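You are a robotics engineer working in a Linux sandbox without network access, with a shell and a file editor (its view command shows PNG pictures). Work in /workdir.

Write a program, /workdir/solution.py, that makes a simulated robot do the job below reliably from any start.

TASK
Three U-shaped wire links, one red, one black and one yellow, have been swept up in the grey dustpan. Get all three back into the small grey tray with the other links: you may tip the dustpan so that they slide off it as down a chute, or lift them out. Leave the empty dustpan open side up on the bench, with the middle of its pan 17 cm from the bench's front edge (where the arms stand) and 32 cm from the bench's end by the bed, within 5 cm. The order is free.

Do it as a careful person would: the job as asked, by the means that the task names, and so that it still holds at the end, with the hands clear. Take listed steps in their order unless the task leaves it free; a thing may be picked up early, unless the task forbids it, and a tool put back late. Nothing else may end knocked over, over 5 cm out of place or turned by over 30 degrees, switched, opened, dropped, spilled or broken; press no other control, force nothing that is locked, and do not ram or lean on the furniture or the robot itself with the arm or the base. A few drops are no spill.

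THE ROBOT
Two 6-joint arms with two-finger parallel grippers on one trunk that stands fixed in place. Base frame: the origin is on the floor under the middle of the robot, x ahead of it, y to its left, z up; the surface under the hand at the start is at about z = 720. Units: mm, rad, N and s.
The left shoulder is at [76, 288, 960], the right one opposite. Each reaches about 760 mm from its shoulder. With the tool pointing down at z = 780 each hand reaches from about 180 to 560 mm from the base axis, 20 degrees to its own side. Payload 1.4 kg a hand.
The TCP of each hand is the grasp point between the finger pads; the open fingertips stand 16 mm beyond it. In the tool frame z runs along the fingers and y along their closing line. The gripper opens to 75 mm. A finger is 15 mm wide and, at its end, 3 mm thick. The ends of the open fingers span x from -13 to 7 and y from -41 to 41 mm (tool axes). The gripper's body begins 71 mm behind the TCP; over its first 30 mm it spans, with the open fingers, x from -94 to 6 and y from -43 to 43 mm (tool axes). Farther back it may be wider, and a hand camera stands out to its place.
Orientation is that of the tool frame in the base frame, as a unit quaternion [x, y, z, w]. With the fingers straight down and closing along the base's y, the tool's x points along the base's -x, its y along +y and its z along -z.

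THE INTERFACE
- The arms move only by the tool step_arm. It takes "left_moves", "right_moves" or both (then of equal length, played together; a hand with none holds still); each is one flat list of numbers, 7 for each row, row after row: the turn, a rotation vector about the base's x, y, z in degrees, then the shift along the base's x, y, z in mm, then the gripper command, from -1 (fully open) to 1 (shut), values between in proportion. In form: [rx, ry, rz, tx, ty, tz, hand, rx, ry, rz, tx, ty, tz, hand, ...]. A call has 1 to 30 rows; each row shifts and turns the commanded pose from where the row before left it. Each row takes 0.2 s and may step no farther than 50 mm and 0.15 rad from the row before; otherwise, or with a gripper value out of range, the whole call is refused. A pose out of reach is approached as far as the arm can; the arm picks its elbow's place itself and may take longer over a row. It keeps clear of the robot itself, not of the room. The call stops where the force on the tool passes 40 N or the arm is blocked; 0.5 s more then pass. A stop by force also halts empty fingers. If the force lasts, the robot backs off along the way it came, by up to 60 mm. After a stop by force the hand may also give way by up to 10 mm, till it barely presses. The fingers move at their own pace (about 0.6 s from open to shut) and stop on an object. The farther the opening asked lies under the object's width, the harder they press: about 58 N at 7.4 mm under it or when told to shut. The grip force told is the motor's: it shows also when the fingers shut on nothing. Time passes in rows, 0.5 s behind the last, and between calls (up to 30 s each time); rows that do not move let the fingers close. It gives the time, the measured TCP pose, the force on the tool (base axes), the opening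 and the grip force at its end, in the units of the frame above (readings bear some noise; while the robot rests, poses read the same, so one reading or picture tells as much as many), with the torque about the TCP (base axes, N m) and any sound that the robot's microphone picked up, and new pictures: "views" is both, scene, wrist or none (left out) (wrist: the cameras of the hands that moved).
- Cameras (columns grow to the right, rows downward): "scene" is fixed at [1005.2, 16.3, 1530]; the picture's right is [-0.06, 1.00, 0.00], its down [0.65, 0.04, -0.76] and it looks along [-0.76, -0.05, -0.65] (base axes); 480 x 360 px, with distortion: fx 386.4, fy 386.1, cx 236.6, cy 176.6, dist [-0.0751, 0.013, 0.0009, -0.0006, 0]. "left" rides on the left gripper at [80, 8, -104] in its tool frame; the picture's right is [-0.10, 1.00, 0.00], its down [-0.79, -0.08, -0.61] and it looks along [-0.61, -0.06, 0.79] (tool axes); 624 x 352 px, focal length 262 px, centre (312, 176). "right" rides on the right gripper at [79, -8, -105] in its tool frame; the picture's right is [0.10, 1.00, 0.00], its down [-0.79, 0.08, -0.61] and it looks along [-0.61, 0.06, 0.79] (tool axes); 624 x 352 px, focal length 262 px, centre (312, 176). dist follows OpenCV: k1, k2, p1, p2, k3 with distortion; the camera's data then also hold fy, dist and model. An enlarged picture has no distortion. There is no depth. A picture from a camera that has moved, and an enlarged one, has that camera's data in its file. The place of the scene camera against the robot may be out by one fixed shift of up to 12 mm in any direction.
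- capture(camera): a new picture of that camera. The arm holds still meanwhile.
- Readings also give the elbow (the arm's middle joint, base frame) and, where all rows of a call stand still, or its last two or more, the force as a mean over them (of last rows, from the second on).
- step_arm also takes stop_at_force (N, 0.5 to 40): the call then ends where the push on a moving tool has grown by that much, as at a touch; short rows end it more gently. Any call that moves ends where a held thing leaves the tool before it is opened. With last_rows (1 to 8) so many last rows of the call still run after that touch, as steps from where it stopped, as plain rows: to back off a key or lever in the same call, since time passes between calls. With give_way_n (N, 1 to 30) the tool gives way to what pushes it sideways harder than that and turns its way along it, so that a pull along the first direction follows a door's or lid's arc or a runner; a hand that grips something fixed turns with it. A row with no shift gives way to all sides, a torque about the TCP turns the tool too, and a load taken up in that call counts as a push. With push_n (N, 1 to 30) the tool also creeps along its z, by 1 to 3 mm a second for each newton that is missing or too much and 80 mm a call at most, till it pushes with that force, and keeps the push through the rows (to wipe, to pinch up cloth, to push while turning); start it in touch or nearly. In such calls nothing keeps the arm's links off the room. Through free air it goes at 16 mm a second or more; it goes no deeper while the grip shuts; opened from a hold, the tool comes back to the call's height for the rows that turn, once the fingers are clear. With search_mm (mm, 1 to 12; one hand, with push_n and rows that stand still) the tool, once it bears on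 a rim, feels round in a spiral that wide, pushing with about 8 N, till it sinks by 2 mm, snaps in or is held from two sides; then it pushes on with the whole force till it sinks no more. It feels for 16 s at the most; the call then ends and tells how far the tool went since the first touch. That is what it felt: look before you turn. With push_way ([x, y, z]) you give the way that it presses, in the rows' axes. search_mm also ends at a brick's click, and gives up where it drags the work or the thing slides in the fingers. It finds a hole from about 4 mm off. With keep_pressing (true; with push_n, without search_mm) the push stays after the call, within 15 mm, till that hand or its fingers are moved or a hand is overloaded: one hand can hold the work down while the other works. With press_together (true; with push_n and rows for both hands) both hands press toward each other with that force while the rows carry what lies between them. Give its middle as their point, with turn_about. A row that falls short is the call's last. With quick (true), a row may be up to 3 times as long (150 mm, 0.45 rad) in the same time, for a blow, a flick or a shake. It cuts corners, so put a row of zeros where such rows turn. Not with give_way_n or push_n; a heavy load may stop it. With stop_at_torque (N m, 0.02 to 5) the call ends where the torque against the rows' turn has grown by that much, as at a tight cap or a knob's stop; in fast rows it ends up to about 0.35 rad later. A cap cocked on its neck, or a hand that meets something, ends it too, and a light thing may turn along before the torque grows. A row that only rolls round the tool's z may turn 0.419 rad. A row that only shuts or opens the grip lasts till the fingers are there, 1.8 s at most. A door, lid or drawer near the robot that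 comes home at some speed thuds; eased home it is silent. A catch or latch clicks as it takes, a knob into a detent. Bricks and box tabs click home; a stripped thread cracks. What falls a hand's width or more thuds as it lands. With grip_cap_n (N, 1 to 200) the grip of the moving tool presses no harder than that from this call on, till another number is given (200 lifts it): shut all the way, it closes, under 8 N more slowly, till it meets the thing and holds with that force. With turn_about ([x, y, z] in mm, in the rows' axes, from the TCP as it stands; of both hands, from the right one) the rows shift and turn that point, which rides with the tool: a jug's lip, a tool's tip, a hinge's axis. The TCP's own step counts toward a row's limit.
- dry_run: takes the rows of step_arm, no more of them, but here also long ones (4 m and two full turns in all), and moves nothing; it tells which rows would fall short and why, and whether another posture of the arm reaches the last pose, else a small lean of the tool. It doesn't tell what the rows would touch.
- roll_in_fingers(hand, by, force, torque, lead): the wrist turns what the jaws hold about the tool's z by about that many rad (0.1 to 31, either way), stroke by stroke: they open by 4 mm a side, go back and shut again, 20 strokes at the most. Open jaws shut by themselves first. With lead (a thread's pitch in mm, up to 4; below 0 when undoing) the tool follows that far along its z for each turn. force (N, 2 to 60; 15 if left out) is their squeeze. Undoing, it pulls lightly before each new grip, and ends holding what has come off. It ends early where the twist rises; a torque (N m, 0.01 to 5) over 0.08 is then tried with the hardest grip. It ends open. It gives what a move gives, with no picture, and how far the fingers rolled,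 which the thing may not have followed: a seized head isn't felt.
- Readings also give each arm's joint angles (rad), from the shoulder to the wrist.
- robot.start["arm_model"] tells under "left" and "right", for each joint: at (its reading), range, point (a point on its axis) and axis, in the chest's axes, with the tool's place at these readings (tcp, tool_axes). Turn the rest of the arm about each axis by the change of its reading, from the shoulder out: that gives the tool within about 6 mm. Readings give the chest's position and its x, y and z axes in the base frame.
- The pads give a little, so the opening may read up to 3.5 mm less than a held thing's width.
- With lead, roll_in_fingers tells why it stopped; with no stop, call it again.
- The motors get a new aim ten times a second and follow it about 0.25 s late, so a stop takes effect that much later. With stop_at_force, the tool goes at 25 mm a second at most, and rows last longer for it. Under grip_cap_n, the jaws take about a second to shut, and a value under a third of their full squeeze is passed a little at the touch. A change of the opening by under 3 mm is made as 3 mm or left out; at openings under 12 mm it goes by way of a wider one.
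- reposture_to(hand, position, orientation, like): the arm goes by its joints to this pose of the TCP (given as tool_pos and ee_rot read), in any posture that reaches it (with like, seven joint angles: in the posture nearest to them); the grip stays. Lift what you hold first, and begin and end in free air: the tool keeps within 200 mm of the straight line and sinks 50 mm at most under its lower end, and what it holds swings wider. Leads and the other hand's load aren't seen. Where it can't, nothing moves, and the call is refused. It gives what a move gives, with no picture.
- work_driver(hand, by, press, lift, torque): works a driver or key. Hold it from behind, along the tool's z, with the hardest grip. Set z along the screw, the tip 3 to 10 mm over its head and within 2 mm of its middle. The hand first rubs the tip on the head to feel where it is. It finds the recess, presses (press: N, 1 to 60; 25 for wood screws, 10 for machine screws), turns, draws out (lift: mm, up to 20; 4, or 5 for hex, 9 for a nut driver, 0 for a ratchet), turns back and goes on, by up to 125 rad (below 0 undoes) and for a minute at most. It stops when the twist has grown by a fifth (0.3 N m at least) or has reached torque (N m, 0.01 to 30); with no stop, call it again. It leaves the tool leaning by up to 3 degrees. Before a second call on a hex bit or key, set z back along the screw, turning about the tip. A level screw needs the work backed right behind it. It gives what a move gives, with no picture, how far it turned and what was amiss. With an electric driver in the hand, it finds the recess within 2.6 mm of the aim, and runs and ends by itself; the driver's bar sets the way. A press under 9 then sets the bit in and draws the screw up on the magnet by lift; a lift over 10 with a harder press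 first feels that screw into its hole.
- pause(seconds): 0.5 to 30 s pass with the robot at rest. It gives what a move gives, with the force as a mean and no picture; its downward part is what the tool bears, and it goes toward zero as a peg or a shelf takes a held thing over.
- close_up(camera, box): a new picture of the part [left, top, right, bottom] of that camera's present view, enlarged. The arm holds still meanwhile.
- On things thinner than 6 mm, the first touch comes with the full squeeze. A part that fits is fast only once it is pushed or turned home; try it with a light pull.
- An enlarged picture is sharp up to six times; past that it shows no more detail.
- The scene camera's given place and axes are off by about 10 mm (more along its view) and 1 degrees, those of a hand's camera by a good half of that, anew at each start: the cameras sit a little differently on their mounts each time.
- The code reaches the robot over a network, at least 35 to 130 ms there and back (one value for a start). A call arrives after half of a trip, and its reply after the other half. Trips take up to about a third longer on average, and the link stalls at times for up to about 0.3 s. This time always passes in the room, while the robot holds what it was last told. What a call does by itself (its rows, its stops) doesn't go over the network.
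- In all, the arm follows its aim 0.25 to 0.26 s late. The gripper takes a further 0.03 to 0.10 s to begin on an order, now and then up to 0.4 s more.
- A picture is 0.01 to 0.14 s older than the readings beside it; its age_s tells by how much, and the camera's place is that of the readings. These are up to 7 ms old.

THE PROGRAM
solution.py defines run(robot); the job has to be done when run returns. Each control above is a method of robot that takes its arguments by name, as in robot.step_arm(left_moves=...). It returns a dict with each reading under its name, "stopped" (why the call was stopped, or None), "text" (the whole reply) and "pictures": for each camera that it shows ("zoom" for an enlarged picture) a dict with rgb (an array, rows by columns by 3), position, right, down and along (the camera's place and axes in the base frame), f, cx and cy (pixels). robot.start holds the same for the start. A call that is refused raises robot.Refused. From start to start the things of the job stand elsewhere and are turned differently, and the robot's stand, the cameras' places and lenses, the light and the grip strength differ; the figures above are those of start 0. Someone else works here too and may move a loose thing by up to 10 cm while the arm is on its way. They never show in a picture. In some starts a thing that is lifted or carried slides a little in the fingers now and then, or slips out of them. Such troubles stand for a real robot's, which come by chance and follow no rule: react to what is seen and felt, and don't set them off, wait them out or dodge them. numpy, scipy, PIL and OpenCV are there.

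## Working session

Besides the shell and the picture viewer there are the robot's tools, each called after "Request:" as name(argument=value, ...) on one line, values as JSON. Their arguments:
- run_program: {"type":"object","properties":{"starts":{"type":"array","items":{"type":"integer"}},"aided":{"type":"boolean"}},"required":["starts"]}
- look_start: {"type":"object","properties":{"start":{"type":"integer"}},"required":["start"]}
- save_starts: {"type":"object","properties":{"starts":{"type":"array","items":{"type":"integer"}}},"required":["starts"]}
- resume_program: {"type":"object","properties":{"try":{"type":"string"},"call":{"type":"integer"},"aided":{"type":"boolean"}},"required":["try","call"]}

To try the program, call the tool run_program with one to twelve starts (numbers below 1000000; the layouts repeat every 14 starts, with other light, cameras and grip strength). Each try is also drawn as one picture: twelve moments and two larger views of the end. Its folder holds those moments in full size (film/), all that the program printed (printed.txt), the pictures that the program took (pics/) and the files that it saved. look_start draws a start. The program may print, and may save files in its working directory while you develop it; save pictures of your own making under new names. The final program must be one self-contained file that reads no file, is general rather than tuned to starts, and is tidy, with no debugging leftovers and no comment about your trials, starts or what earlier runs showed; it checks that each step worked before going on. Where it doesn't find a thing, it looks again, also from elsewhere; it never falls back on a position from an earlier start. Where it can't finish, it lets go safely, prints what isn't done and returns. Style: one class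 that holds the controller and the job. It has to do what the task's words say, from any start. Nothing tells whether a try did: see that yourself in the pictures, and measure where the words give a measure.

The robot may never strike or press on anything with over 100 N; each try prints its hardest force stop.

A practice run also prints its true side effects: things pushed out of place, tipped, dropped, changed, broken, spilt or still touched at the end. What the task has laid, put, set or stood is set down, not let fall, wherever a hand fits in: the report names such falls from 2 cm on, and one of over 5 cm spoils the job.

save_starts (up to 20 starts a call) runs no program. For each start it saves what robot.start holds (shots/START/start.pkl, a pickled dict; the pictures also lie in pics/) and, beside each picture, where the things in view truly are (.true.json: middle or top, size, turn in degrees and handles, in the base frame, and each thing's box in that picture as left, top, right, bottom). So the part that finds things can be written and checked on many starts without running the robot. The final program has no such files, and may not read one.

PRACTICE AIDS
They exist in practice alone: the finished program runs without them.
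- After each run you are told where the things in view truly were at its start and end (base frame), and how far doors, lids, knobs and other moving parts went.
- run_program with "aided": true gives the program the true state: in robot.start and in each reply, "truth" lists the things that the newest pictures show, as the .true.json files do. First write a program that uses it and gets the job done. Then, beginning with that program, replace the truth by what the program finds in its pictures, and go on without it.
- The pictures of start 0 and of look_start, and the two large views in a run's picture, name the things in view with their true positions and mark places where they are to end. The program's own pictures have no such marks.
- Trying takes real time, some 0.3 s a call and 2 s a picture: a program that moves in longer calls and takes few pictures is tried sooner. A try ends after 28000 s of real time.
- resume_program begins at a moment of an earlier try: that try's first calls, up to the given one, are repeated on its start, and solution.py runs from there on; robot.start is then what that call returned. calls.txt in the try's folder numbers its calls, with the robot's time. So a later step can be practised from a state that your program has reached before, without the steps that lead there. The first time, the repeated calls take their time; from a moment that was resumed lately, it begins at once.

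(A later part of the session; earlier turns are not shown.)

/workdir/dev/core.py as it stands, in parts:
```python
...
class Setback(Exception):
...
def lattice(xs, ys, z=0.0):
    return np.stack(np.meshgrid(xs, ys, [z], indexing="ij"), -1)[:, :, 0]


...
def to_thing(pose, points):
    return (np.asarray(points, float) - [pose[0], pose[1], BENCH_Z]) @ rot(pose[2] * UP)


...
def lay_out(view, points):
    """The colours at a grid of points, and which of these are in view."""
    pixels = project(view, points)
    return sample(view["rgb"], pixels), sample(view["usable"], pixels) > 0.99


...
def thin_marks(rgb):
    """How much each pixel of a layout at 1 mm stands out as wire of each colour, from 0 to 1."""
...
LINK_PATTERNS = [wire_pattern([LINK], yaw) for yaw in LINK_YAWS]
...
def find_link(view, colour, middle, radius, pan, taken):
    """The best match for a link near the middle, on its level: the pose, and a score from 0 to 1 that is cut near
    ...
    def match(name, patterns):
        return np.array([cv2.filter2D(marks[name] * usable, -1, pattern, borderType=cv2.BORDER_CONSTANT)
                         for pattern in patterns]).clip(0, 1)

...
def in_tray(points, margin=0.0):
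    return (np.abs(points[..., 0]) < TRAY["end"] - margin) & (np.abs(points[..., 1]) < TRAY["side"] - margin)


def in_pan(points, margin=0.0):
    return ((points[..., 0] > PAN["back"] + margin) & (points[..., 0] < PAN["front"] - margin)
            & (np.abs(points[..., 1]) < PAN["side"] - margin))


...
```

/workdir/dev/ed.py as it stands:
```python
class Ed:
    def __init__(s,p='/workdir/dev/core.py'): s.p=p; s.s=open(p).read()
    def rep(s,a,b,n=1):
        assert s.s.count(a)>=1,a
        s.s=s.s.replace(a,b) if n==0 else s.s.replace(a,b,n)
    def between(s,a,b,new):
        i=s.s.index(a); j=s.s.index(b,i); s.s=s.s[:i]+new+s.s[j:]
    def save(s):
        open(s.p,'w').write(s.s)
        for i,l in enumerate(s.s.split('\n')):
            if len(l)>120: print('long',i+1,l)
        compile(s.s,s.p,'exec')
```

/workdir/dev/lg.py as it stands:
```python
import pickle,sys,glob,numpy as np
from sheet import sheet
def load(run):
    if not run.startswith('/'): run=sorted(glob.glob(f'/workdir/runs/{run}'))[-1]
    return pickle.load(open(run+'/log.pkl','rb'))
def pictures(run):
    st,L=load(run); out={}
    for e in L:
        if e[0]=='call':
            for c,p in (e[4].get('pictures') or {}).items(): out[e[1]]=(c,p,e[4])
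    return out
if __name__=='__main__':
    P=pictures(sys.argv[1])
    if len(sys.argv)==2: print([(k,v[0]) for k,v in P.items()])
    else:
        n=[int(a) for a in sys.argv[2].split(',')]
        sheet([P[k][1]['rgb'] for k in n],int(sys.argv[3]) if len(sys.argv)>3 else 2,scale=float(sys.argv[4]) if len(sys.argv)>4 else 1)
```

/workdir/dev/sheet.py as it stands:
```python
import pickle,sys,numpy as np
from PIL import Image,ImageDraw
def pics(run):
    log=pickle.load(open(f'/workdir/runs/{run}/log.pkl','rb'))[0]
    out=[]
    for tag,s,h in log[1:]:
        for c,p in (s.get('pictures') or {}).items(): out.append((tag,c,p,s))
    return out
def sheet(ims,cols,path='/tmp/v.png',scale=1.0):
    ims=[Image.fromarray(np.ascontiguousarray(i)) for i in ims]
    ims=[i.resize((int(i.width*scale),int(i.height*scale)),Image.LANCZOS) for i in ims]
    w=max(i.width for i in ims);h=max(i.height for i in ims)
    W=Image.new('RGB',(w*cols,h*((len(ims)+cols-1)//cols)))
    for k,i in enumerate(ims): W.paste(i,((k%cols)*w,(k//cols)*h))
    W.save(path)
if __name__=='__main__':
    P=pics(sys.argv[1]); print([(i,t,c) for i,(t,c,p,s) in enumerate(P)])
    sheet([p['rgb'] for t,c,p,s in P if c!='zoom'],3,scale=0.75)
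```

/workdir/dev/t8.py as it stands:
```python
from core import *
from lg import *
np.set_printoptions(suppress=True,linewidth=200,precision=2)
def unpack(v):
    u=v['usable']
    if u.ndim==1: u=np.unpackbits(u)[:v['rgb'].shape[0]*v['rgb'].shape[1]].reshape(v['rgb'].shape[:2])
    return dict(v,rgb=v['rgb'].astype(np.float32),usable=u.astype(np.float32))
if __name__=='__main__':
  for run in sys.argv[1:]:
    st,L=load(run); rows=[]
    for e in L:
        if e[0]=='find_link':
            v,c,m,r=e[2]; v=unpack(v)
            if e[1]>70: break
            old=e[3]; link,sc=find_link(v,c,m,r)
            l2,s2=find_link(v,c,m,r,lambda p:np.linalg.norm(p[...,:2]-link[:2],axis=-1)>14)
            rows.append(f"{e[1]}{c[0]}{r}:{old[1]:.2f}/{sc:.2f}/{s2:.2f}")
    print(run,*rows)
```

```bash
cd /workdir/dev && cat > t15.py <<'EOF'
import pickle,numpy as np
np.set_printoptions(suppress=True,precision=2,linewidth=200)
R=pickle.load(open('/tmp/t14.pkl','rb'))
T=[];F=[];O=[]
for run,n,scene,links,res in R:
    links=dict(links)
    if run=='016_start7' and n>95: links['black']=np.array([348,218,0])
    for k,(s,p,s2,p2) in enumerate(res):
        for ss,pp in ((s,p),(s2,p2)):
            d={c:np.linalg.norm(l[:2]-pp) for c,l in links.items()}
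            c=min(d,key=d.get) if d else None
            (T if c=='black' and d[c]<16 else O if c and d[c]<25 else F).append((k,round(float(ss),2),run,n,'s' if scene else 'h',pp.round(),c))
for k in range(3):
    print('variant',k)
    print(' true',[(t[1],t[2][-7:],t[3],t[4]) for t in T if t[0]==k and t[2]=='016_start7'])
    print(' true others',sorted(t[1] for t in T if t[0]==k and t[2]!='016_start7'))
    print(' other colours',sorted((t[1] for t in O if t[0]==k),reverse=True)[:20])
    for f in sorted((f for f in F if f[0]==k),key=lambda f:-f[1])[:14]: print('  false',f[1:])
EOF
python t15.py
```

```text
variant 0
 true [(0.51, '_start7', 100, 's'), (0.5, '_start7', 101, 's'), (0.52, '_start7', 102, 's'), (0.37, '_start7', 104, 'h'), (0.41, '_start7', 106, 'h'), (0.47, '_start7', 111, 'h'), (0.42, '_start7', 119, 'h'), (0.41, '_start7', 121, 'h'), (0.37, '_start7', 146, 's'), (0.37, '_start7', 147, 's'), (0.37, '_start7', 148, 's'), (0.34, '_start7', 150, 'h'), (0.38, '_start7', 152, 'h'), (0.43, '_start7', 157, 'h'), (0.36, '_start7', 165, 'h'), (0.38, '_start7', 167, 'h'), (0.35, '_start7', 171, 'h'), (0.43, '_start7', 173, 'h'), (0.49, '_start7', 190, 's'), (0.51, '_start7', 191, 's'), (0.53, '_start7', 192, 's'), (0.5, '_start7', 193, 's'), (0.52, '_start7', 194, 's'), (0.32, '_start7', 197, 'h'), (0.26, '_start7', 199, 'h'), (0.5, '_start7', 215, 's'), (0.51, '_start7', 216, 's'), (0.52, '_start7', 217, 's'), (0.5, '_start7', 239, 's'), (0.52, '_start7', 240, 's'), (0.56, '_start7', 241, 's')]
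 true others [0.15, 0.15, 0.18, 0.24, 0.26, 0.26, 0.27, 0.29, 0.29, 0.3, 0.3, 0.3, 0.33, 0.37, 0.39, 0.44, 0.44, 0.45, 0.46, 0.46, 0.46, 0.46, 0.46, 0.47, 0.47, 0.47, 0.47, 0.48, 0.48, 0.49, 0.49, 0.49, 0.5, 0.5, 0.5, 0.5, 0.51, 0.51, 0.51, 0.51, 0.51, 0.51, 0.51, 0.51, 0.52, 0.52, 0.52, 0.52, 0.52, 0.52, 0.53, 0.53, 0.53, 0.53, 0.54, 0.54, 0.55, 0.55, 0.56, 0.57, 0.58, 0.58, 0.58, 0.59, 0.59, 0.6, 0.61, 0.61, 0.61, 0.61, 0.62, 0.62, 0.62, 0.63, 0.64, 0.64, 0.64, 0.65, 0.65, 0.65, 0.65, 0.65, 0.65, 0.66, 0.67, 0.67, 0.67, 0.68, 0.68, 0.68, 0.68, 0.68, 0.68, 0.68, 0.69, 0.69, 0.69, 0.69, 0.69, 0.7, 0.7, 0.7, 0.71, 0.71, 0.73]
 other colours [0.6, 0.59, 0.45, 0.44, 0.41, 0.41, 0.4, 0.4, 0.4, 0.4, 0.39, 0.39, 0.39, 0.38, 0.38, 0.38, 0.38, 0.38, 0.37, 0.37]
  false (0.44, '016_start7', 146, 's', array([342., 193.]), 'black')
  false (0.4, '013_start20', 54, 'h', array([ 433., -196.]), 'red')
  false (0.4, '016_start13', 56, 'h', array([ 501., -212.]), 'red')
  false (0.38, '015_start5', 33, 'h', array([570., 192.]), 'yellow')
  false (0.38, '015_start5', 74, 's', array([454., 225.]), 'yellow')
  false (0.38, '015_start5', 95, 's', array([454., 225.]), 'yellow')
  false (0.38, '015_start5', 121, 's', array([454., 225.]), 'yellow')
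  false (0.37, '013_start15', 132, 'h', array([493., 160.]), 'red')
  false (0.37, '013_start15', 134, 'h', array([494., 150.]), 'red')
  false (0.37, '013_start15', 157, 'h', array([491., -38.]), 'red')
  false (0.37, '013_start15', 159, 'h', array([494., 145.]), 'red')
  false (0.37, '015_start5', 30, 's', array([465., 225.]), 'yellow')
  false (0.37, '015_start5', 97, 's', array([454., 225.]), 'yellow')
  false (0.37, '015_start5', 123, 's', array([454., 225.]), 'yellow')
variant 1
 true [(0.43, '_start7', 100, 's'), (0.45, '_start7', 101, 's'), (0.45, '_start7', 102, 's'), (0.33, '_start7', 104, 'h'), (0.39, '_start7', 106, 'h'), (0.47, '_start7', 111, 'h'), (0.38, '_start7', 119, 'h'), (0.4, '_start7', 121, 'h'), (0.33, '_start7', 146, 's'), (0.35, '_start7', 147, 's'), (0.32, '_start7', 148, 's'), (0.28, '_start7', 150, 'h'), (0.36, '_start7', 152, 'h'), (0.37, '_start7', 157, 'h'), (0.33, '_start7', 165, 'h'), (0.34, '_start7', 167, 'h'), (0.3, '_start7', 171, 'h'), (0.38, '_start7', 173, 'h'), (0.43, '_start7', 190, 's'), (0.47, '_start7', 191, 's'), (0.46, '_start7', 192, 's'), (0.46, '_start7', 193, 's'), (0.45, '_start7', 194, 's'), (0.21, '_start7', 197, 'h'), (0.44, '_start7', 215, 's'), (0.46, '_start7', 216, 's'), (0.44, '_start7', 217, 's'), (0.44, '_start7', 239, 's'), (0.47, '_start7', 240, 's'), (0.47, '_start7', 241, 's')]
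 true others [0.15, 0.16, 0.16, 0.17, 0.2, 0.21, 0.21, 0.23, 0.23, 0.24, 0.24, 0.27, 0.28, 0.34, 0.35, 0.35, 0.35, 0.35, 0.35, 0.36, 0.36, 0.37, 0.37, 0.37, 0.37, 0.38, 0.38, 0.39, 0.41, 0.41, 0.41, 0.41, 0.42, 0.42, 0.42, 0.42, 0.42, 0.42, 0.42, 0.42, 0.42, 0.42, 0.42, 0.43, 0.43, 0.43, 0.43, 0.44, 0.44, 0.44, 0.46, 0.46, 0.46, 0.47, 0.48, 0.48, 0.48, 0.49, 0.51, 0.51, 0.52, 0.52, 0.53, 0.54, 0.55, 0.57, 0.57, 0.57, 0.58, 0.58, 0.59, 0.59, 0.59, 0.59, 0.6, 0.6, 0.6, 0.61, 0.61, 0.61, 0.62, 0.62, 0.62, 0.62, 0.62, 0.63, 0.63, 0.64, 0.65, 0.65, 0.65, 0.65, 0.66, 0.66, 0.66, 0.66, 0.67, 0.67, 0.67, 0.68, 0.68, 0.69, 0.71, 0.74]
 other colours [0.48, 0.47, 0.41, 0.4, 0.37, 0.32, 0.3, 0.29, 0.27, 0.25, 0.24, 0.24, 0.24, 0.24, 0.24, 0.24, 0.24, 0.24, 0.24, 0.24]
  false (0.36, '015_start5', 33, 'h', array([569., 192.]), 'yellow')
  false (0.36, '016_start7', 146, 's', array([342., 192.]), 'black')
  false (0.34, '015_start7', 91, 's', array([507., -82.]), 'red')
  false (0.34, '015_start7', 114, 's', array([507., -82.]), 'red')
  false (0.34, '015_start7', 128, 's', array([507., -82.]), 'red')
  false (0.33, '015_start5', 33, 'h', array([535.,  -7.]), 'yellow')
  false (0.32, '013_start20', 54, 'h', array([ 431., -184.]), 'red')
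  false (0.32, '015_start7', 51, 's', array([507., -82.]), 'red')
  false (0.32, '015_start7', 71, 's', array([507., -82.]), 'red')
  false (0.3, '013_start14', 55, 's', array([509., -52.]), 'red')
  false (0.3, '015_start7', 199, 's', array([507., -81.]), 'black')
  false (0.3, '016_start5', 93, 'h', array([531.,  -1.]), 'red')
  false (0.29, '013_start14', 75, 's', array([509., -52.]), 'red')
  false (0.29, '013_start15', 128, 's', array([ 383., -338.]), 'yellow')
variant 2
 true [(0.37, '_start7', 100, 's'), (0.4, '_start7', 101, 's'), (0.41, '_start7', 102, 's'), (0.3, '_start7', 104, 'h'), (0.34, '_start7', 106, 'h'), (0.41, '_start7', 111, 'h'), (0.35, '_start7', 119, 'h'), (0.37, '_start7', 121, 'h'), (0.29, '_start7', 146, 's'), (0.29, '_start7', 147, 's'), (0.26, '_start7', 148, 's'), (0.25, '_start7', 150, 'h'), (0.32, '_start7', 152, 'h'), (0.31, '_start7', 157, 'h'), (0.31, '_start7', 165, 'h'), (0.31, '_start7', 167, 'h'), (0.27, '_start7', 171, 'h'), (0.34, '_start7', 173, 'h'), (0.35, '_start7', 190, 's'), (0.42, '_start7', 191, 's'), (0.42, '_start7', 192, 's'), (0.4, '_start7', 193, 's'), (0.39, '_start7', 194, 's'), (0.19, '_start7', 197, 'h'), (0.36, '_start7', 215, 's'), (0.41, '_start7', 216, 's'), (0.41, '_start7', 217, 's'), (0.37, '_start7', 239, 's'), (0.41, '_start7', 240, 's'), (0.4, '_start7', 241, 's')]
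 true others [0.13, 0.14, 0.15, 0.16, 0.17, 0.17, 0.2, 0.21, 0.21, 0.21, 0.22, 0.24, 0.25, 0.27, 0.28, 0.29, 0.29, 0.31, 0.31, 0.32, 0.32, 0.32, 0.32, 0.33, 0.33, 0.33, 0.34, 0.34, 0.35, 0.35, 0.36, 0.36, 0.36, 0.36, 0.36, 0.37, 0.37, 0.37, 0.37, 0.37, 0.38, 0.38, 0.39, 0.4, 0.4, 0.4, 0.4, 0.41, 0.41, 0.41, 0.42, 0.42, 0.42, 0.43, 0.44, 0.44, 0.44, 0.44, 0.45, 0.46, 0.47, 0.47, 0.47, 0.48, 0.5, 0.5, 0.5, 0.5, 0.51, 0.52, 0.52, 0.53, 0.53, 0.53, 0.54, 0.54, 0.54, 0.54, 0.54, 0.54, 0.55, 0.55, 0.55, 0.55, 0.56, 0.56, 0.56, 0.57, 0.57, 0.57, 0.57, 0.57, 0.57, 0.58, 0.58, 0.58, 0.58, 0.59, 0.6, 0.61, 0.61, 0.62, 0.64, 0.64, 0.64]
 other colours [0.4, 0.38, 0.35, 0.31, 0.29, 0.26, 0.24, 0.23, 0.22, 0.22, 0.22, 0.22, 0.22, 0.21, 0.21, 0.21, 0.2, 0.2, 0.2, 0.2]
  false (0.31, '015_start7', 128, 's', array([507., -82.]), 'red')
  false (0.31, '016_start7', 146, 's', array([342., 192.]), 'black')
  false (0.3, '015_start5', 33, 'h', array([535.,  -0.]), 'yellow')
  false (0.3, '015_start5', 33, 'h', array([569., 192.]), 'yellow')
  false (0.3, '015_start7', 51, 's', array([507., -81.]), 'red')
  false (0.3, '015_start7', 71, 's', array([507., -82.]), 'red')
  false (0.3, '015_start7', 91, 's', array([507., -81.]), 'red')
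  false (0.3, '015_start7', 114, 's', array([506., -81.]), 'red')
  false (0.3, '015_start7', 206, 's', array([508.,  72.]), 'black')
  false (0.3, '015_start7', 237, 's', array([508.,  72.]), 'black')
  false (0.29, '013_start14', 117, 's', array([509., -45.]), 'red')
  false (0.29, '015_start7', 168, 's', array([508.,  72.]), 'black')
  false (0.29, '015_start7', 237, 's', array([507., -81.]), 'black')
  false (0.29, '015_start7', 244, 's', array([508.,  72.]), 'black')
```

```bash
cd /workdir/dev && cat > t16.py <<'EOF'
from t8 import *
import core,re,glob
from multiprocessing import Pool
cv2.setNumThreads(1)
def surveys(run):
    out=[]
    for l in open(run+'/out.txt'):
        m=re.match(r"survey\(\) -> None \{pan: \[(.*?)\], tray: \[(.*?)\]\} \{(.*?)\}.*#(\d+)",l)
        if m:
            links={c:np.array(v.split(),float) for c,v in re.findall(r"(\w+): \[(.*?)\]",m[3])}
            out.append((int(m[4]),np.array(m[1].split(),float),np.array(m[2].split(),float),links))
    return out
disc = cv2.getStructuringElement(cv2.MORPH_ELLIPSE, (7, 7))
def variants(rgb):
    m=thin_marks(rgb); red,green,blue=np.moveaxis(rgb+8,-1,0)
    dark=-np.log(np.maximum(red,blue)); warm=(red-blue)/(red+blue)
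    th=lambda im:np.clip(cv2.morphologyEx(im,cv2.MORPH_TOPHAT,disc),0,1)*(1-np.maximum(m['red'],m['yellow']))
    return [th(dark/0.38), th(dark/0.55-warm/0.3), th(dark/0.55-warm/0.18)]
def job(run):
    st,L=load(run); S=surveys(run); seen=set(); rows=[]; k=0
    for e in L:
        if e[0]!='find_link': continue
        v,c,m,r=e[2]
        if id(v['rgb']) in seen: continue
        seen.add(id(v['rgb'])); k+=1
        n,pan,tray,links=min(S,key=lambda s:abs(s[0]-e[1]))
        b=links.get('black'); b=None if b is None else np.r_[b[:2],720]
        onb=b is None or not(in_pan(to_thing(pan,b)) or in_tray(to_thing(tray,b)))
        if not onb and k%4: continue
        v=unpack(v)
        steps=np.arange(-170,171,1.0); pts=lattice(steps,steps,1.5)+np.r_[m[:2],720]
        rgb,us=lay_out(v,pts); us=ndimage.binary_erosion(us,iterations=2)
        bench=~in_pan(to_thing(pan,pts))&~in_tray(to_thing(tray,pts))
        res=[]
        for mk in variants(rgb):
            sc=np.array([cv2.filter2D(mk*us,-1,p,borderType=cv2.BORDER_CONSTANT) for p in LINK_PATTERNS]).max(0)*bench
            i=np.unravel_index(sc.argmax(),sc.shape); p=pts[i][:2]
            sc2=sc*(np.linalg.norm(pts[...,:2]-p,axis=-1)>25); j=np.unravel_index(sc2.argmax(),sc.shape)
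            res.append((sc[i],p,sc2[j],pts[j][:2]))
        rows.append((run.split('/')[-1],e[1],v['eye'][2]>1300,links,res))
    return rows
if __name__=='__main__':
    runs=sorted(sum([glob.glob('/workdir/runs/'+p) for p in sys.argv[1:]],[]))
    with Pool(2) as p: R=sum(p.map(job,runs,1),[])
    pickle.dump(R,open('/tmp/t14.pkl','wb'))
    print(len(R))
EOF
time OMP_NUM_THREADS=1 python t16.py '013_*' '015_*' '016_*'; python t15.py
```

```text
357
variant 0
 true [(0.53, '_start7', 101, 's'), (0.54, '_start7', 102, 's'), (0.5, '_start7', 104, 'h'), (0.57, '_start7', 106, 'h'), (0.61, '_start7', 111, 'h'), (0.58, '_start7', 119, 'h'), (0.58, '_start7', 121, 'h'), (0.39, '_start7', 146, 's'), (0.39, '_start7', 148, 's'), (0.46, '_start7', 150, 'h'), (0.53, '_start7', 152, 'h'), (0.55, '_start7', 157, 'h'), (0.5, '_start7', 165, 'h'), (0.53, '_start7', 167, 'h'), (0.49, '_start7', 171, 'h'), (0.52, '_start7', 173, 'h'), (0.51, '_start7', 190, 's'), (0.53, '_start7', 191, 's'), (0.54, '_start7', 192, 's'), (0.53, '_start7', 193, 's'), (0.53, '_start7', 194, 's'), (0.46, '_start7', 197, 'h'), (0.34, '_start7', 199, 'h'), (0.52, '_start7', 215, 's'), (0.53, '_start7', 216, 's'), (0.53, '_start7', 217, 's'), (0.53, '_start7', 239, 's'), (0.54, '_start7', 240, 's'), (0.6, '_start7', 241, 's')]
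 true others [0.26, 0.3, 0.33, 0.34, 0.35, 0.36, 0.37, 0.4, 0.47, 0.47, 0.47, 0.48, 0.48, 0.51, 0.52, 0.52, 0.52, 0.52, 0.52, 0.52, 0.52, 0.52, 0.53, 0.53, 0.53, 0.53, 0.53, 0.53, 0.54, 0.54, 0.54, 0.54, 0.55, 0.55, 0.55, 0.55, 0.55, 0.55, 0.55, 0.55, 0.56, 0.56, 0.57, 0.57, 0.57, 0.57, 0.58, 0.58, 0.58, 0.58, 0.59, 0.59, 0.59, 0.6, 0.6, 0.61, 0.62, 0.62, 0.62, 0.63, 0.64, 0.64, 0.65, 0.65, 0.65, 0.65, 0.66, 0.66, 0.67, 0.67, 0.67, 0.67, 0.68, 0.68, 0.68, 0.68, 0.68, 0.69, 0.69, 0.69, 0.69, 0.69, 0.69, 0.69, 0.69, 0.69, 0.69, 0.7, 0.71, 0.71, 0.72, 0.72, 0.72, 0.73, 0.73, 0.73, 0.74, 0.74, 0.75, 0.75]
 other colours [0.66, 0.65, 0.56, 0.48, 0.46, 0.45, 0.44, 0.44, 0.43, 0.43, 0.43, 0.43, 0.43, 0.42, 0.42, 0.42, 0.42, 0.42, 0.41, 0.41]
  false (0.55, '016_start7', 146, 's', array([342., 193.]), 'black')
  false (0.43, '016_start7', 199, 'h', array([246., 246.]), 'red')
  false (0.41, '015_start5', 95, 's', array([454., 225.]), 'yellow')
  false (0.41, '016_start13', 76, 's', array([455., 204.]), 'black')
  false (0.4, '015_start5', 53, 's', array([455., 225.]), 'yellow')
  false (0.4, '015_start5', 74, 's', array([454., 225.]), 'yellow')
  false (0.4, '015_start5', 121, 's', array([454., 225.]), 'yellow')
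  false (0.4, '015_start5', 122, 's', array([455., 225.]), 'yellow')
  false (0.4, '015_start5', 123, 's', array([454., 225.]), 'yellow')
  false (0.4, '016_start13', 53, 's', array([456., 203.]), 'yellow')
  false (0.4, '016_start13', 75, 's', array([455., 205.]), 'black')
  false (0.4, '016_start5', 55, 's', array([455., 225.]), 'yellow')
  false (0.4, '016_start5', 80, 's', array([532.,  88.]), 'black')
  false (0.39, '015_start5', 144, 's', array([454., 225.]), 'black')
variant 1
 true [(0.7, '_start7', 101, 's'), (0.68, '_start7', 102, 's'), (0.63, '_start7', 104, 'h'), (0.68, '_start7', 106, 'h'), (0.7, '_start7', 111, 'h'), (0.67, '_start7', 119, 'h'), (0.69, '_start7', 121, 'h'), (0.46, '_start7', 146, 's'), (0.49, '_start7', 147, 's'), (0.47, '_start7', 148, 's'), (0.56, '_start7', 150, 'h'), (0.63, '_start7', 152, 'h'), (0.65, '_start7', 157, 'h'), (0.61, '_start7', 165, 'h'), (0.62, '_start7', 167, 'h'), (0.6, '_start7', 171, 'h'), (0.55, '_start7', 173, 'h'), (0.66, '_start7', 190, 's'), (0.68, '_start7', 191, 's'), (0.69, '_start7', 192, 's'), (0.66, '_start7', 193, 's'), (0.69, '_start7', 194, 's'), (0.53, '_start7', 197, 'h'), (0.42, '_start7', 199, 'h'), (0.68, '_start7', 215, 's'), (0.68, '_start7', 216, 's'), (0.68, '_start7', 217, 's'), (0.68, '_start7', 239, 's'), (0.68, '_start7', 240, 's'), (0.7, '_start7', 241, 's')]
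 true others [0.23, 0.35, 0.35, 0.35, 0.37, 0.38, 0.38, 0.38, 0.4, 0.41, 0.41, 0.42, 0.57, 0.57, 0.57, 0.58, 0.58, 0.6, 0.6, 0.6, 0.6, 0.6, 0.61, 0.61, 0.61, 0.61, 0.62, 0.62, 0.62, 0.63, 0.63, 0.63, 0.63, 0.64, 0.64, 0.64, 0.64, 0.64, 0.64, 0.64, 0.65, 0.65, 0.65, 0.65, 0.66, 0.66, 0.67, 0.67, 0.67, 0.67, 0.67, 0.67, 0.67, 0.68, 0.68, 0.68, 0.68, 0.68, 0.68, 0.68, 0.69, 0.69, 0.69, 0.7, 0.7, 0.7, 0.7, 0.7, 0.7, 0.7, 0.7, 0.71, 0.71, 0.73, 0.73, 0.73, 0.74, 0.74, 0.74, 0.74, 0.74, 0.74, 0.75, 0.75, 0.76, 0.76, 0.76, 0.76, 0.77, 0.77, 0.77, 0.77, 0.77, 0.77, 0.78, 0.78, 0.78, 0.78, 0.78, 0.78, 0.8, 0.8, 0.8, 0.8, 0.81, 0.81]
 other colours [0.55, 0.47, 0.46, 0.41, 0.4, 0.39, 0.39, 0.37, 0.37, 0.37, 0.37, 0.37, 0.37, 0.37, 0.36, 0.36, 0.36, 0.36, 0.36, 0.36]
  false (0.49, '016_start7', 146, 's', array([342., 193.]), 'black')
  false (0.43, '016_start13', 53, 's', array([455., 203.]), 'yellow')
  false (0.42, '016_start13', 76, 's', array([455., 203.]), 'black')
  false (0.41, '016_start5', 93, 'h', array([ 532., -148.]), 'red')
  false (0.4, '013_start21', 51, 'h', array([ 522., -122.]), 'red')
  false (0.4, '016_start13', 75, 's', array([454., 206.]), 'black')
  false (0.39, '013_start14', 119, 's', array([448., 156.]), 'yellow')
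  false (0.39, '016_start7', 60, 'h', array([453., 272.]), 'yellow')
  false (0.38, '013_start15', 159, 'h', array([494., 151.]), 'red')
  false (0.38, '015_start7', 117, 'h', array([486.,  61.]), 'red')
  false (0.38, '015_start7', 128, 's', array([507., -85.]), 'red')
  false (0.38, '015_start7', 275, 's', array([450., 273.]), 'yellow')
  false (0.37, '013_start15', 132, 'h', array([493., 160.]), 'red')
  false (0.37, '013_start15', 134, 'h', array([494., 150.]), 'red')
variant 2
 true [(0.77, '_start7', 101, 's'), (0.75, '_start7', 102, 's'), (0.73, '_start7', 104, 'h'), (0.75, '_start7', 106, 'h'), (0.76, '_start7', 111, 'h'), (0.75, '_start7', 119, 'h'), (0.75, '_start7', 121, 'h'), (0.54, '_start7', 146, 's'), (0.54, '_start7', 147, 's'), (0.51, '_start7', 148, 's'), (0.66, '_start7', 150, 'h'), (0.66, '_start7', 152, 'h'), (0.69, '_start7', 157, 'h'), (0.67, '_start7', 165, 'h'), (0.64, '_start7', 167, 'h'), (0.68, '_start7', 171, 'h'), (0.65, '_start7', 173, 'h'), (0.76, '_start7', 190, 's'), (0.75, '_start7', 191, 's'), (0.76, '_start7', 192, 's'), (0.75, '_start7', 193, 's'), (0.76, '_start7', 194, 's'), (0.6, '_start7', 197, 'h'), (0.47, '_start7', 199, 'h'), (0.77, '_start7', 215, 's'), (0.76, '_start7', 216, 's'), (0.75, '_start7', 217, 's'), (0.76, '_start7', 239, 's'), (0.76, '_start7', 240, 's'), (0.76, '_start7', 241, 's')]
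 true others [0.24, 0.35, 0.38, 0.41, 0.43, 0.43, 0.43, 0.45, 0.45, 0.45, 0.46, 0.47, 0.61, 0.62, 0.62, 0.62, 0.63, 0.64, 0.64, 0.64, 0.64, 0.64, 0.65, 0.65, 0.65, 0.66, 0.66, 0.66, 0.66, 0.66, 0.66, 0.67, 0.67, 0.67, 0.67, 0.68, 0.68, 0.68, 0.68, 0.68, 0.69, 0.69, 0.69, 0.69, 0.69, 0.69, 0.7, 0.7, 0.7, 0.71, 0.71, 0.71, 0.71, 0.71, 0.72, 0.72, 0.72, 0.72, 0.72, 0.72, 0.72, 0.72, 0.72, 0.72, 0.72, 0.73, 0.73, 0.73, 0.73, 0.74, 0.75, 0.75, 0.75, 0.75, 0.76, 0.76, 0.76, 0.77, 0.78, 0.78, 0.78, 0.78, 0.78, 0.78, 0.78, 0.79, 0.79, 0.79, 0.79, 0.79, 0.8, 0.8, 0.8, 0.8, 0.8, 0.81, 0.81, 0.81, 0.82, 0.82, 0.83, 0.83, 0.84, 0.84, 0.84]
 other colours [0.72, 0.56, 0.5, 0.44, 0.44, 0.42, 0.38, 0.36, 0.35, 0.33, 0.32, 0.32, 0.32, 0.32, 0.31, 0.31, 0.31, 0.31, 0.31, 0.31]
  false (0.5, '016_start5', 59, 'h', array([462., 208.]), 'black')
  false (0.5, '016_start7', 146, 's', array([342., 193.]), 'black')
  false (0.49, '016_start13', 35, 'h', array([456., 213.]), 'yellow')
  false (0.48, '013_start14', 119, 's', array([448., 156.]), 'yellow')
  false (0.47, '015_start5', 128, 'h', array([466., 200.]), 'yellow')
  false (0.47, '015_start7', 346, 's', array([447., 279.]), 'yellow')
  false (0.47, '015_start7', 378, 's', array([447., 279.]), 'yellow')
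  false (0.47, '016_start7', 101, 's', array([449., 273.]), 'yellow')
  false (0.47, '016_start7', 191, 's', array([449., 273.]), 'yellow')
  false (0.47, '016_start7', 240, 's', array([449., 273.]), 'yellow')
  false (0.47, '016_start7', 241, 's', array([447., 279.]), 'yellow')
  false (0.46, '016_start7', 216, 's', array([449., 273.]), 'yellow')
  false (0.45, '015_start7', 275, 's', array([449., 273.]), 'yellow')
  false (0.45, '015_start7', 299, 's', array([447., 280.]), 'yellow')
real	2m16.670s
user	4m18.148s
sys	0m1.205s
```

```bash
cd /workdir/dev && cp core.py core_v3.py && python - <<'EOF'
from ed import Ed
e=Ed()
e.rep('''    strengths = dict(red=(red - green - 1.5 * np.maximum(green - blue, 0)) / (red + green) / 0.25,
                     yellow=(np.minimum(red, green) - blue) / 55, black=-np.log(np.maximum(red, blue)) / 0.55,
                     copper=(red - blue) / (red + blue) / 0.16)
''','''    warm = (red - blue) / (red + blue)
    strengths = dict(red=(red - green - 1.5 * np.maximum(green - blue, 0)) / (red + green) / 0.25,
                     yellow=(np.minimum(red, green) - blue) / 55, copper=warm / 0.16,
                     black=-np.log(np.maximum(red, blue)) / 0.55 - np.maximum(warm, 0) / 0.25)
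''')
e.save()
EOF
cat > t17.py <<'EOF'
from t8 import *
from t16 import surveys
import core,core_v3,glob
from multiprocessing import Pool
def job(run):
    st,L=load(run); S=surveys(run); rows=[]
    for e in L:
        if e[0]!='find_link' or e[2][1]!='black': continue
        v,c,m,r=e[2]; v=unpack(v)
        n,pan,tray,links=min(S,key=lambda s:abs(s[0]-e[1]))
        a,b=(mod.find_link(v,c,m,r,pan,np.array([[0,0.]])) for mod in (core_v3,core))
        p=np.r_[b[0][:2],720]; lp=to_thing(pan,p)
        where='lip' if in_pan(lp) and lp[0]>64 else 'pan' if in_pan(lp) else 'tray' if in_tray(to_thing(tray,p)) else 'bench'
        true='black' in links and np.linalg.norm(links['black'][:2]-p[:2])<12
        rows.append((where,true,v['eye'][2]>1300,round(a[1],2),round(b[1],2),round(np.linalg.norm(a[0][:2]-b[0][:2])),run[-11:],e[1]))
    return rows
if __name__=='__main__':
    runs=sorted(sum([glob.glob('/workdir/runs/'+p) for p in sys.argv[1:]],[]))
    with Pool(2) as p: R=sum(p.map(job,runs,1),[])
    for w in ('pan','lip','tray','bench'):
        for t in (True,False):
            for s in (True,False):
                r=[x for x in R if x[:3]==(w,t,s)]
                if r: print(w,'true' if t else 'other','scene' if s else 'hand',len(r),'old',np.percentile([x[3] for x in r],[0,10,50,90,100]),'new',np.percentile([x[4] for x in r],[0,10,50,90,100]),'moved',sum(x[5]>3 for x in r))
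EOF
time OMP_NUM_THREADS=1 python t17.py '013_*' '015_*' '016_*'
grep -h "find_link(<view>, \(red\|yellow\), \[[0-9. -]* 720.0\]" ../runs/01[56]*/out.txt | sed -E 's/.*<view>, (\w+),.*\], ([0-9.]+)\) #.*/\1 \2/' | sort | uniq -c | awk '{printf "%s:%s(%s) ",$2,$3,$1}'
```

```text
pan true scene 60 old [0.7  0.82 0.86 0.89 0.92] new [0.7  0.82 0.86 0.89 0.9 ] moved 0
pan true hand 46 old [0.72 0.77 0.82 0.85 0.89] new [0.69 0.77 0.81 0.84 0.89] moved 0
pan other scene 37 old [0.16 0.18 0.24 0.38 0.39] new [0.21 0.22 0.27 0.4  0.41] moved 17
pan other hand 2 old [0.23 0.23 0.23 0.24 0.24] new [0.23 0.23 0.23 0.24 0.24] moved 0
lip true scene 9 old [0.53 0.59 0.73 0.9  0.92] new [0.64 0.66 0.75 0.94 0.96] moved 0
lip true hand 9 old [0.4  0.45 0.68 0.96 0.99] new [0.46 0.54 0.64 0.97 0.99] moved 1
lip other scene 36 old [0.13 0.19 0.43 0.83 0.84] new [0.17 0.21 0.51 0.79 0.8 ] moved 13
lip other hand 11 old [0.43 0.43 0.54 0.6  0.68] new [0.45 0.46 0.53 0.58 0.69] moved 1
tray true scene 83 old [0.42 0.62 0.8  0.87 0.88] new [0.39 0.59 0.8  0.86 0.88] moved 1
tray true hand 6 old [0.53 0.54 0.58 0.65 0.66] new [0.52 0.53 0.57 0.61 0.63] moved 0
tray other scene 71 old [0.22 0.31 0.38 0.45 0.59] new [0.26 0.31 0.4  0.47 0.55] moved 19
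tray other hand 19 old [0.35 0.37 0.56 0.71 0.72] new [0.37 0.37 0.53 0.69 0.69] moved 1
bench true scene 57 old [0.33 0.48 0.55 0.69 0.73] new [0.38 0.6  0.66 0.77 0.82] moved 1
bench true hand 27 old [0.36 0.43 0.54 0.65 0.69] new [0.43 0.66 0.7  0.78 0.79] moved 3
bench other scene 55 old [0.15 0.21 0.24 0.52 0.56] new [0.2  0.22 0.24 0.69 0.71] moved 21
bench other hand 23 old [0.2  0.24 0.36 0.42 0.47] new [0.18 0.22 0.36 0.71 0.73] moved 15
red:0.30(1) red:0.31(1) red:0.39(1) red:0.40(1) red:0.74(1) red:0.80(3) red:0.83(1) red:0.88(4) red:0.89(2) red:0.90(2) red:0.91(1) red:0.92(5) red:0.93(2) red:0.94(3) red:0.95(4) red:0.96(5) red:0.97(4) yellow:0.49(1) yellow:0.50(1) yellow:0.56(1) yellow:0.58(1) yellow:0.69(1) yellow:0.70(1) yellow:0.78(2) yellow:0.96(3) yellow:0.97(3) 
real	3m26.662s
user	6m37.432s
sys	0m7.572s
```

```bash
cd /workdir/dev && awk '/DROP black rim pan \[196/{f=1} f{print; n++} n>60{exit}' ../runs/016_start5/out.txt | cut -c1-230
```

```text
Setback: DROP black rim pan [196.  -8.] tray [-85. -24.] yaw 4.03.
grip(left, 25.00) -> None gap 25.0 force 0.1 #72
move(left, [369.3 124.6 765.0]) -> None err [ 1.2 -0.3  0.9] F [-0.1 -0.2 -1.5] gap 25.0 t 136.2 #73
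move(left, [369.3 124.6 815.0]) -> None err [0.9 0.7 0.8] F [ 1.9 -2.4 -2.4] gap 25.0 t 137.8 #74
move(left, [275.0 320.0 960.0], 0.00) -> None err [-1.1 -1.1  0.9] F [3.1 0.  0.6] gap 25.0 t 145.3 #76
> survey() #76
 fit pan {pose: [365.5 -70.1 1.565], change: [0.000 -0.000 -0.962], share: 1.00, merit: 241.98, spread: [4.857 1.242 0.008 0.000 0.000 3.799]}
 fit pan {pose: [351.1 -72.7 1.571], change: [0.000 0.000 7.9], share: 1.00, merit: 240.98, spread: [1.808 0.457 0.002 0.000 0.000 1.455]}
 fit tray {pose: [358.8 211.6 1.457], change: [0.000 -0.000 -3.109], share: 1.00, merit: 97.83, spread: [7.9 1.284 0.026 0.000 0.000 6.107]}
 fit tray {pose: [364.8 212.3 1.463], change: [0.000 -0.000 -8.4], share: 0.69, merit: 36.88, spread: [2.387 0.221 0.006 0.000 0.000 1.970]}
 find_link(<view>, yellow, [361.0 -70.1 723.5], 125, [361.0 -70.1 1.571], <(578, 2)>) -> ([408.0 -98.1 1.572], 0.08) #79
 find_link(<view>, yellow, [354.1 212.4 723.5], 90, [361.0 -70.1 1.571], <(578, 2)>) -> ([333.1 141.4 0.046], 0.56) #79
 find_link(<view>, black, [361.0 -70.1 723.5], 125, [361.0 -70.1 1.571], <(578, 2)>) -> ([298.0 -179.1 4.842], 0.20) #79
 find_link(<view>, black, [354.1 212.4 723.5], 90, [361.0 -70.1 1.571], <(578, 2)>) -> ([349.1 124.4 2.445], 0.69) #79
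 find_link(<view>, black, [369.1 125.4 723.5], 130, [361.0 -70.1 1.571], <(578, 2)>) -> ([349.1 123.4 2.434], 0.71) #80
 find_link(<view>, black, [357.5 126.4 720.0], 130, [361.0 -70.1 1.571], <(578, 2)>) -> ([344.5 123.4 2.447], 0.69) #81
 find_link(<view>, red, [361.0 -70.1 723.5], 125, [361.0 -70.1 1.571], <(578, 2)>) -> ([408.0 -88.1 1.555], 0.91) #81
 find_link(<view>, red, [354.1 212.4 723.5], 90, [361.0 -70.1 1.571], <(578, 2)>) -> ([318.1 155.4 3.446], 0.27) #81
TRUTH red [403, -73, 725] y-90 t0; link [350, 225, 731] y-96 t0; black [367, 138, 743] y-40 t1; yellow [328, 154, 725] y-178 t0;
survey() -> None {pan: [361.0 -70.1 1.571], tray: [354.1 212.4 1.463]} {yellow: [333.1 141.4 0.046], black: [349.1 123.4 2.434], red: [408.0 -88.1 1.555]} corner [176.0 -521.5 0.000] contents 715 #82 cpu 4.4
The right hand takes the red link to the other.
> pick(right, red) #82
  grip(right, 75.00) -> None gap 75.0 force 0.1 #83
  grip(right, 22.00) -> None gap 21.0 force 0.0 #85
  move(right, [305.0 -320.0 910.0], 0.00) -> None err [-0.7  0.5 -2.9] F [ 2.  -0.5  2.1] gap 21.0 t 160.0 #87
  grip(right, 75.00) -> None gap 75.0 force 0.0 #88
  grip(right, 22.00) -> None gap 21.0 force 0.0 #90
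 calibrate(right) -> None [1.120 1.181 -8.9] #91
 move(right, [408.0 -85.1 828.5], 1.56) -> None err [0.8 1.1 1.6] F [-5.  -3.1 -1.6] gap 36.0 t 172.7 #92
  fit pan {pose: [356.1 -51.1 1.530], change: [-0.047 0.040 3.699], share: 1.00, merit: 133.65, spread: [1.074 0.676 0.005 0.005 0.008 1.032]}
 locate(right, pan) -> (<view>, True) shift [10.8 -22.8 3.699] twist [-2.7  2.2  2.4] #93
 find_link(<view>, red, [408.0 -88.1 723.5], 130, [361.0 -70.1 1.571], <(578, 2)>) -> ([409.0 -86.1 1.565], 0.97) #93
 move(right, [409.0 -83.1 753.5], 1.57) -> None err [-2.1 -2.  -0. ] F [-2.6 -2.6  3.4] gap 36.0 t 176.0 #94
  fit pan {pose: [361.2 -64.6 1.570], change: [-0.005 -0.002 0.391], share: 0.99, merit: 94.31, spread: [0.750 1.318 0.006 0.006 0.006 0.903]}
 locate(right, pan) -> (<view>, True) shift [10.6 -28.2 4.090] twist [-3.   2.1  2.4] #95
 find_link(<view>, red, [409.0 -86.1 723.5], 60, [361.0 -70.1 1.571], <(578, 2)>) -> ([410.0 -86.1 1.585], 0.97) #95
 move(right, [409.9 -83.1 735.5], 1.58, 15.00) -> None err [1.2 0.4 1.2] F [-2.6 -2.7  1.7] gap 36.0 t 178.4 #96
 move(right, [409.9 -83.1 721.5], 1.58) -> None err [2.2 1.1 8.1] F [0.6 0.2 5.9] gap 36.0 t 180.3 #97
 grip(right, 0.00, 16.00) -> None gap 15.2 force 15.3 #98
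pick(right, red) -> ([409.9 -83.1 723.5], 1.58) #98
> find_spot(right, red, pan) #98
 move(right, [408.6 -83.1 737.5]) -> None err [ 0.3 -0.7 -0.8] F [ 0.4 -0.3 -1.6] gap 15.2 t 184.3 #99
 move(right, [341.0 -30.1 737.5], 1.57) -> None err [-0.9 -1.6 -3.2] F [ 3.1  2.3 -1.4] gap 15.2 t 186.3 #100
  fit pan {pose: [362.2 -67.9 1.564], change: [-0.011 -0.003 -2.423], share: 0.99, merit: 96.38, spread: [1.156 0.553 0.007 0.006 0.008 0.536]}
 locate(right, pan) -> (<view>, True) shift [9.1 -30.7 1.667] twist [-3.6  2.   2.8] #101
find_spot(right, red, pan) -> ([341.0 -30.1 723.5], 1.57) #101
> set_down(right, red, [341.0 -30.1 723.5], 1.57) #101
 move(right, [341.0 -30.1 731.8], 1.57, 15.00) -> None err [3.  5.  4.4] F [ 2.   0.5 -2.8] gap 15.2 t 188.6 #102
 move(right, [341.0 -30.1 731.8], 1.57, 15.00) -> None err [-1.9 -3.5 -0.9] F [-1.  -1.4  1.1] gap 15.2 t 189.7 #103
 move(right, [341.0 -30.1 731.8], 1.57, 15.00) -> None err [ 1.1  2.2 -1. ] F [ 1.1  1.  -0.5] gap 15.2 t 190.9 #104
 move(right, [341.0 -30.1 728.5], 1.57) -> None err [ 0.6 -1.   0.5] F [-0.3  1.5  2.7] gap 15.2 t 192.1 #105
 grip(right, 25.20) -> None gap 25.2 force 0.0 #106
set_down(right, red, [341.0 -30.1 723.5], 1.57) -> None #106
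move(right, [342.5 -31.1 765.0]) -> None err [-0.3 -1.  -1.3] F [ 1.2  2.  -1.8] gap 25.2 t 194.9 #107
move(right, [342.5 -31.1 815.0]) -> None err [-0.3 -0.6 -0.8] F [-0.7 -0.1 -3.2] gap 25.2 t 196.5 #108
move(right, [275.0 -320.0 960.0], 0.00) -> None err [-0.5  1.   1. ] F [3.1 1.2 1. ] gap 25.2 t 201.4 #109
> survey() #109
 fit pan {pose: [365.0 -71.3 1.568], change: [0.000 -0.000 1.262], share: 1.00, merit: 241.97, spread: [4.778 1.227 0.007 0.000 0.000 3.770]}
 fit pan {pose: [356.7 -72.9 1.569], change: [0.000 0.000 6.934], share: 0.93, merit: 205.23, spread: [2.058 0.474 0.003 0.000 0.000 1.494]}
 fit tray {pose: [358.6 211.5 1.459], change: [0.000 -0.000 -3.035], share: 1.00, merit: 97.83, spread: [7.9 1.291 0.026 0.000 0.000 6.126]}
 fit tray {pose: [364.7 212.3 1.464], change: [0.000 -0.000 -8.4], share: 0.69, merit: 36.88, spread: [2.383 0.220 0.006 0.000 0.000 1.968]}
```

```bash
cd /workdir/dev && awk '/DROP black rim pan \[196/{f=1} f' ../runs/016_start5/out.txt | grep -E "TRUTH|^survey|^The|Setback|pick\(|set_down\(" | cut -c1-230; python lg.py 016_start5 79,112,135 3 1.3
```

```text
Setback: DROP black rim pan [196.  -8.] tray [-85. -24.] yaw 4.03.
TRUTH red [403, -73, 725] y-90 t0; link [350, 225, 731] y-96 t0; black [367, 138, 743] y-40 t1; yellow [328, 154, 725] y-178 t0;
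survey() -> None {pan: [361.0 -70.1 1.571], tray: [354.1 212.4 1.463]} {yellow: [333.1 141.4 0.046], black: [349.1 123.4 2.434], red: [408.0 -88.1 1.555]} corner [176.0 -521.5 0.000] contents 715 #82 cpu 4.4
The right hand takes the red link to the other.
> pick(right, red) #82
pick(right, red) -> ([409.9 -83.1 723.5], 1.58) #98
> set_down(right, red, [341.0 -30.1 723.5], 1.57) #101
set_down(right, red, [341.0 -30.1 723.5], 1.57) -> None #106
TRUTH red [337, -21, 726] y-90 t0; link [350, 225, 731] y-96 t0; black [367, 138, 743] y-40 t1; yellow [328, 154, 725] y-178 t0;
survey() -> None {pan: [365.4 -70.6 1.569], tray: [354.1 212.4 1.464]} {yellow: [333.1 141.4 0.052], black: [349.1 124.4 2.431], red: [341.4 -34.6 1.580]} corner [176.0 -521.5 0.000] contents 714 #113 cpu 3.2
The left hand takes the red link to the tray.
> pick(left, red) #113
pick(left, red) -> ([342.4 -32.6 723.5], 4.72) #120
Setback: DROP red rim pan [198.  17.] tray [-85.  -3.] yaw 5.68.
TRUTH red [361, 154, 725] y-7 t0; link [350, 225, 731] y-96 t0; black [381, 164, 727] y12 t169; yellow [328, 154, 725] y-178 t0;
survey() -> None {pan: [364.6 -70.6 1.571], tray: [354.0 212.4 1.463]} {yellow: [340.0 141.4 3.172], black: [377.3 150.1 3.385], red: [366.0 140.4 3.064]} corner [176.0 -521.5 0.000] contents 871 #136 cpu 4.2
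The dustpan goes to its place.
TRUTH red [361, 154, 725] y-7 t0; link [350, 225, 731] y-96 t0; black [381, 164, 727] y12 t169; yellow [328, 154, 725] y-178 t0;
survey() -> None {pan: [340.2 -194.3 1.570], tray: [354.1 212.4 1.463]} {yellow: [333.1 141.4 0.036], black: [382.1 150.4 3.351], red: [366.1 140.4 3.064]} corner [176.0 -521.5 0.000] contents 874 #154 cpu 3.1
```

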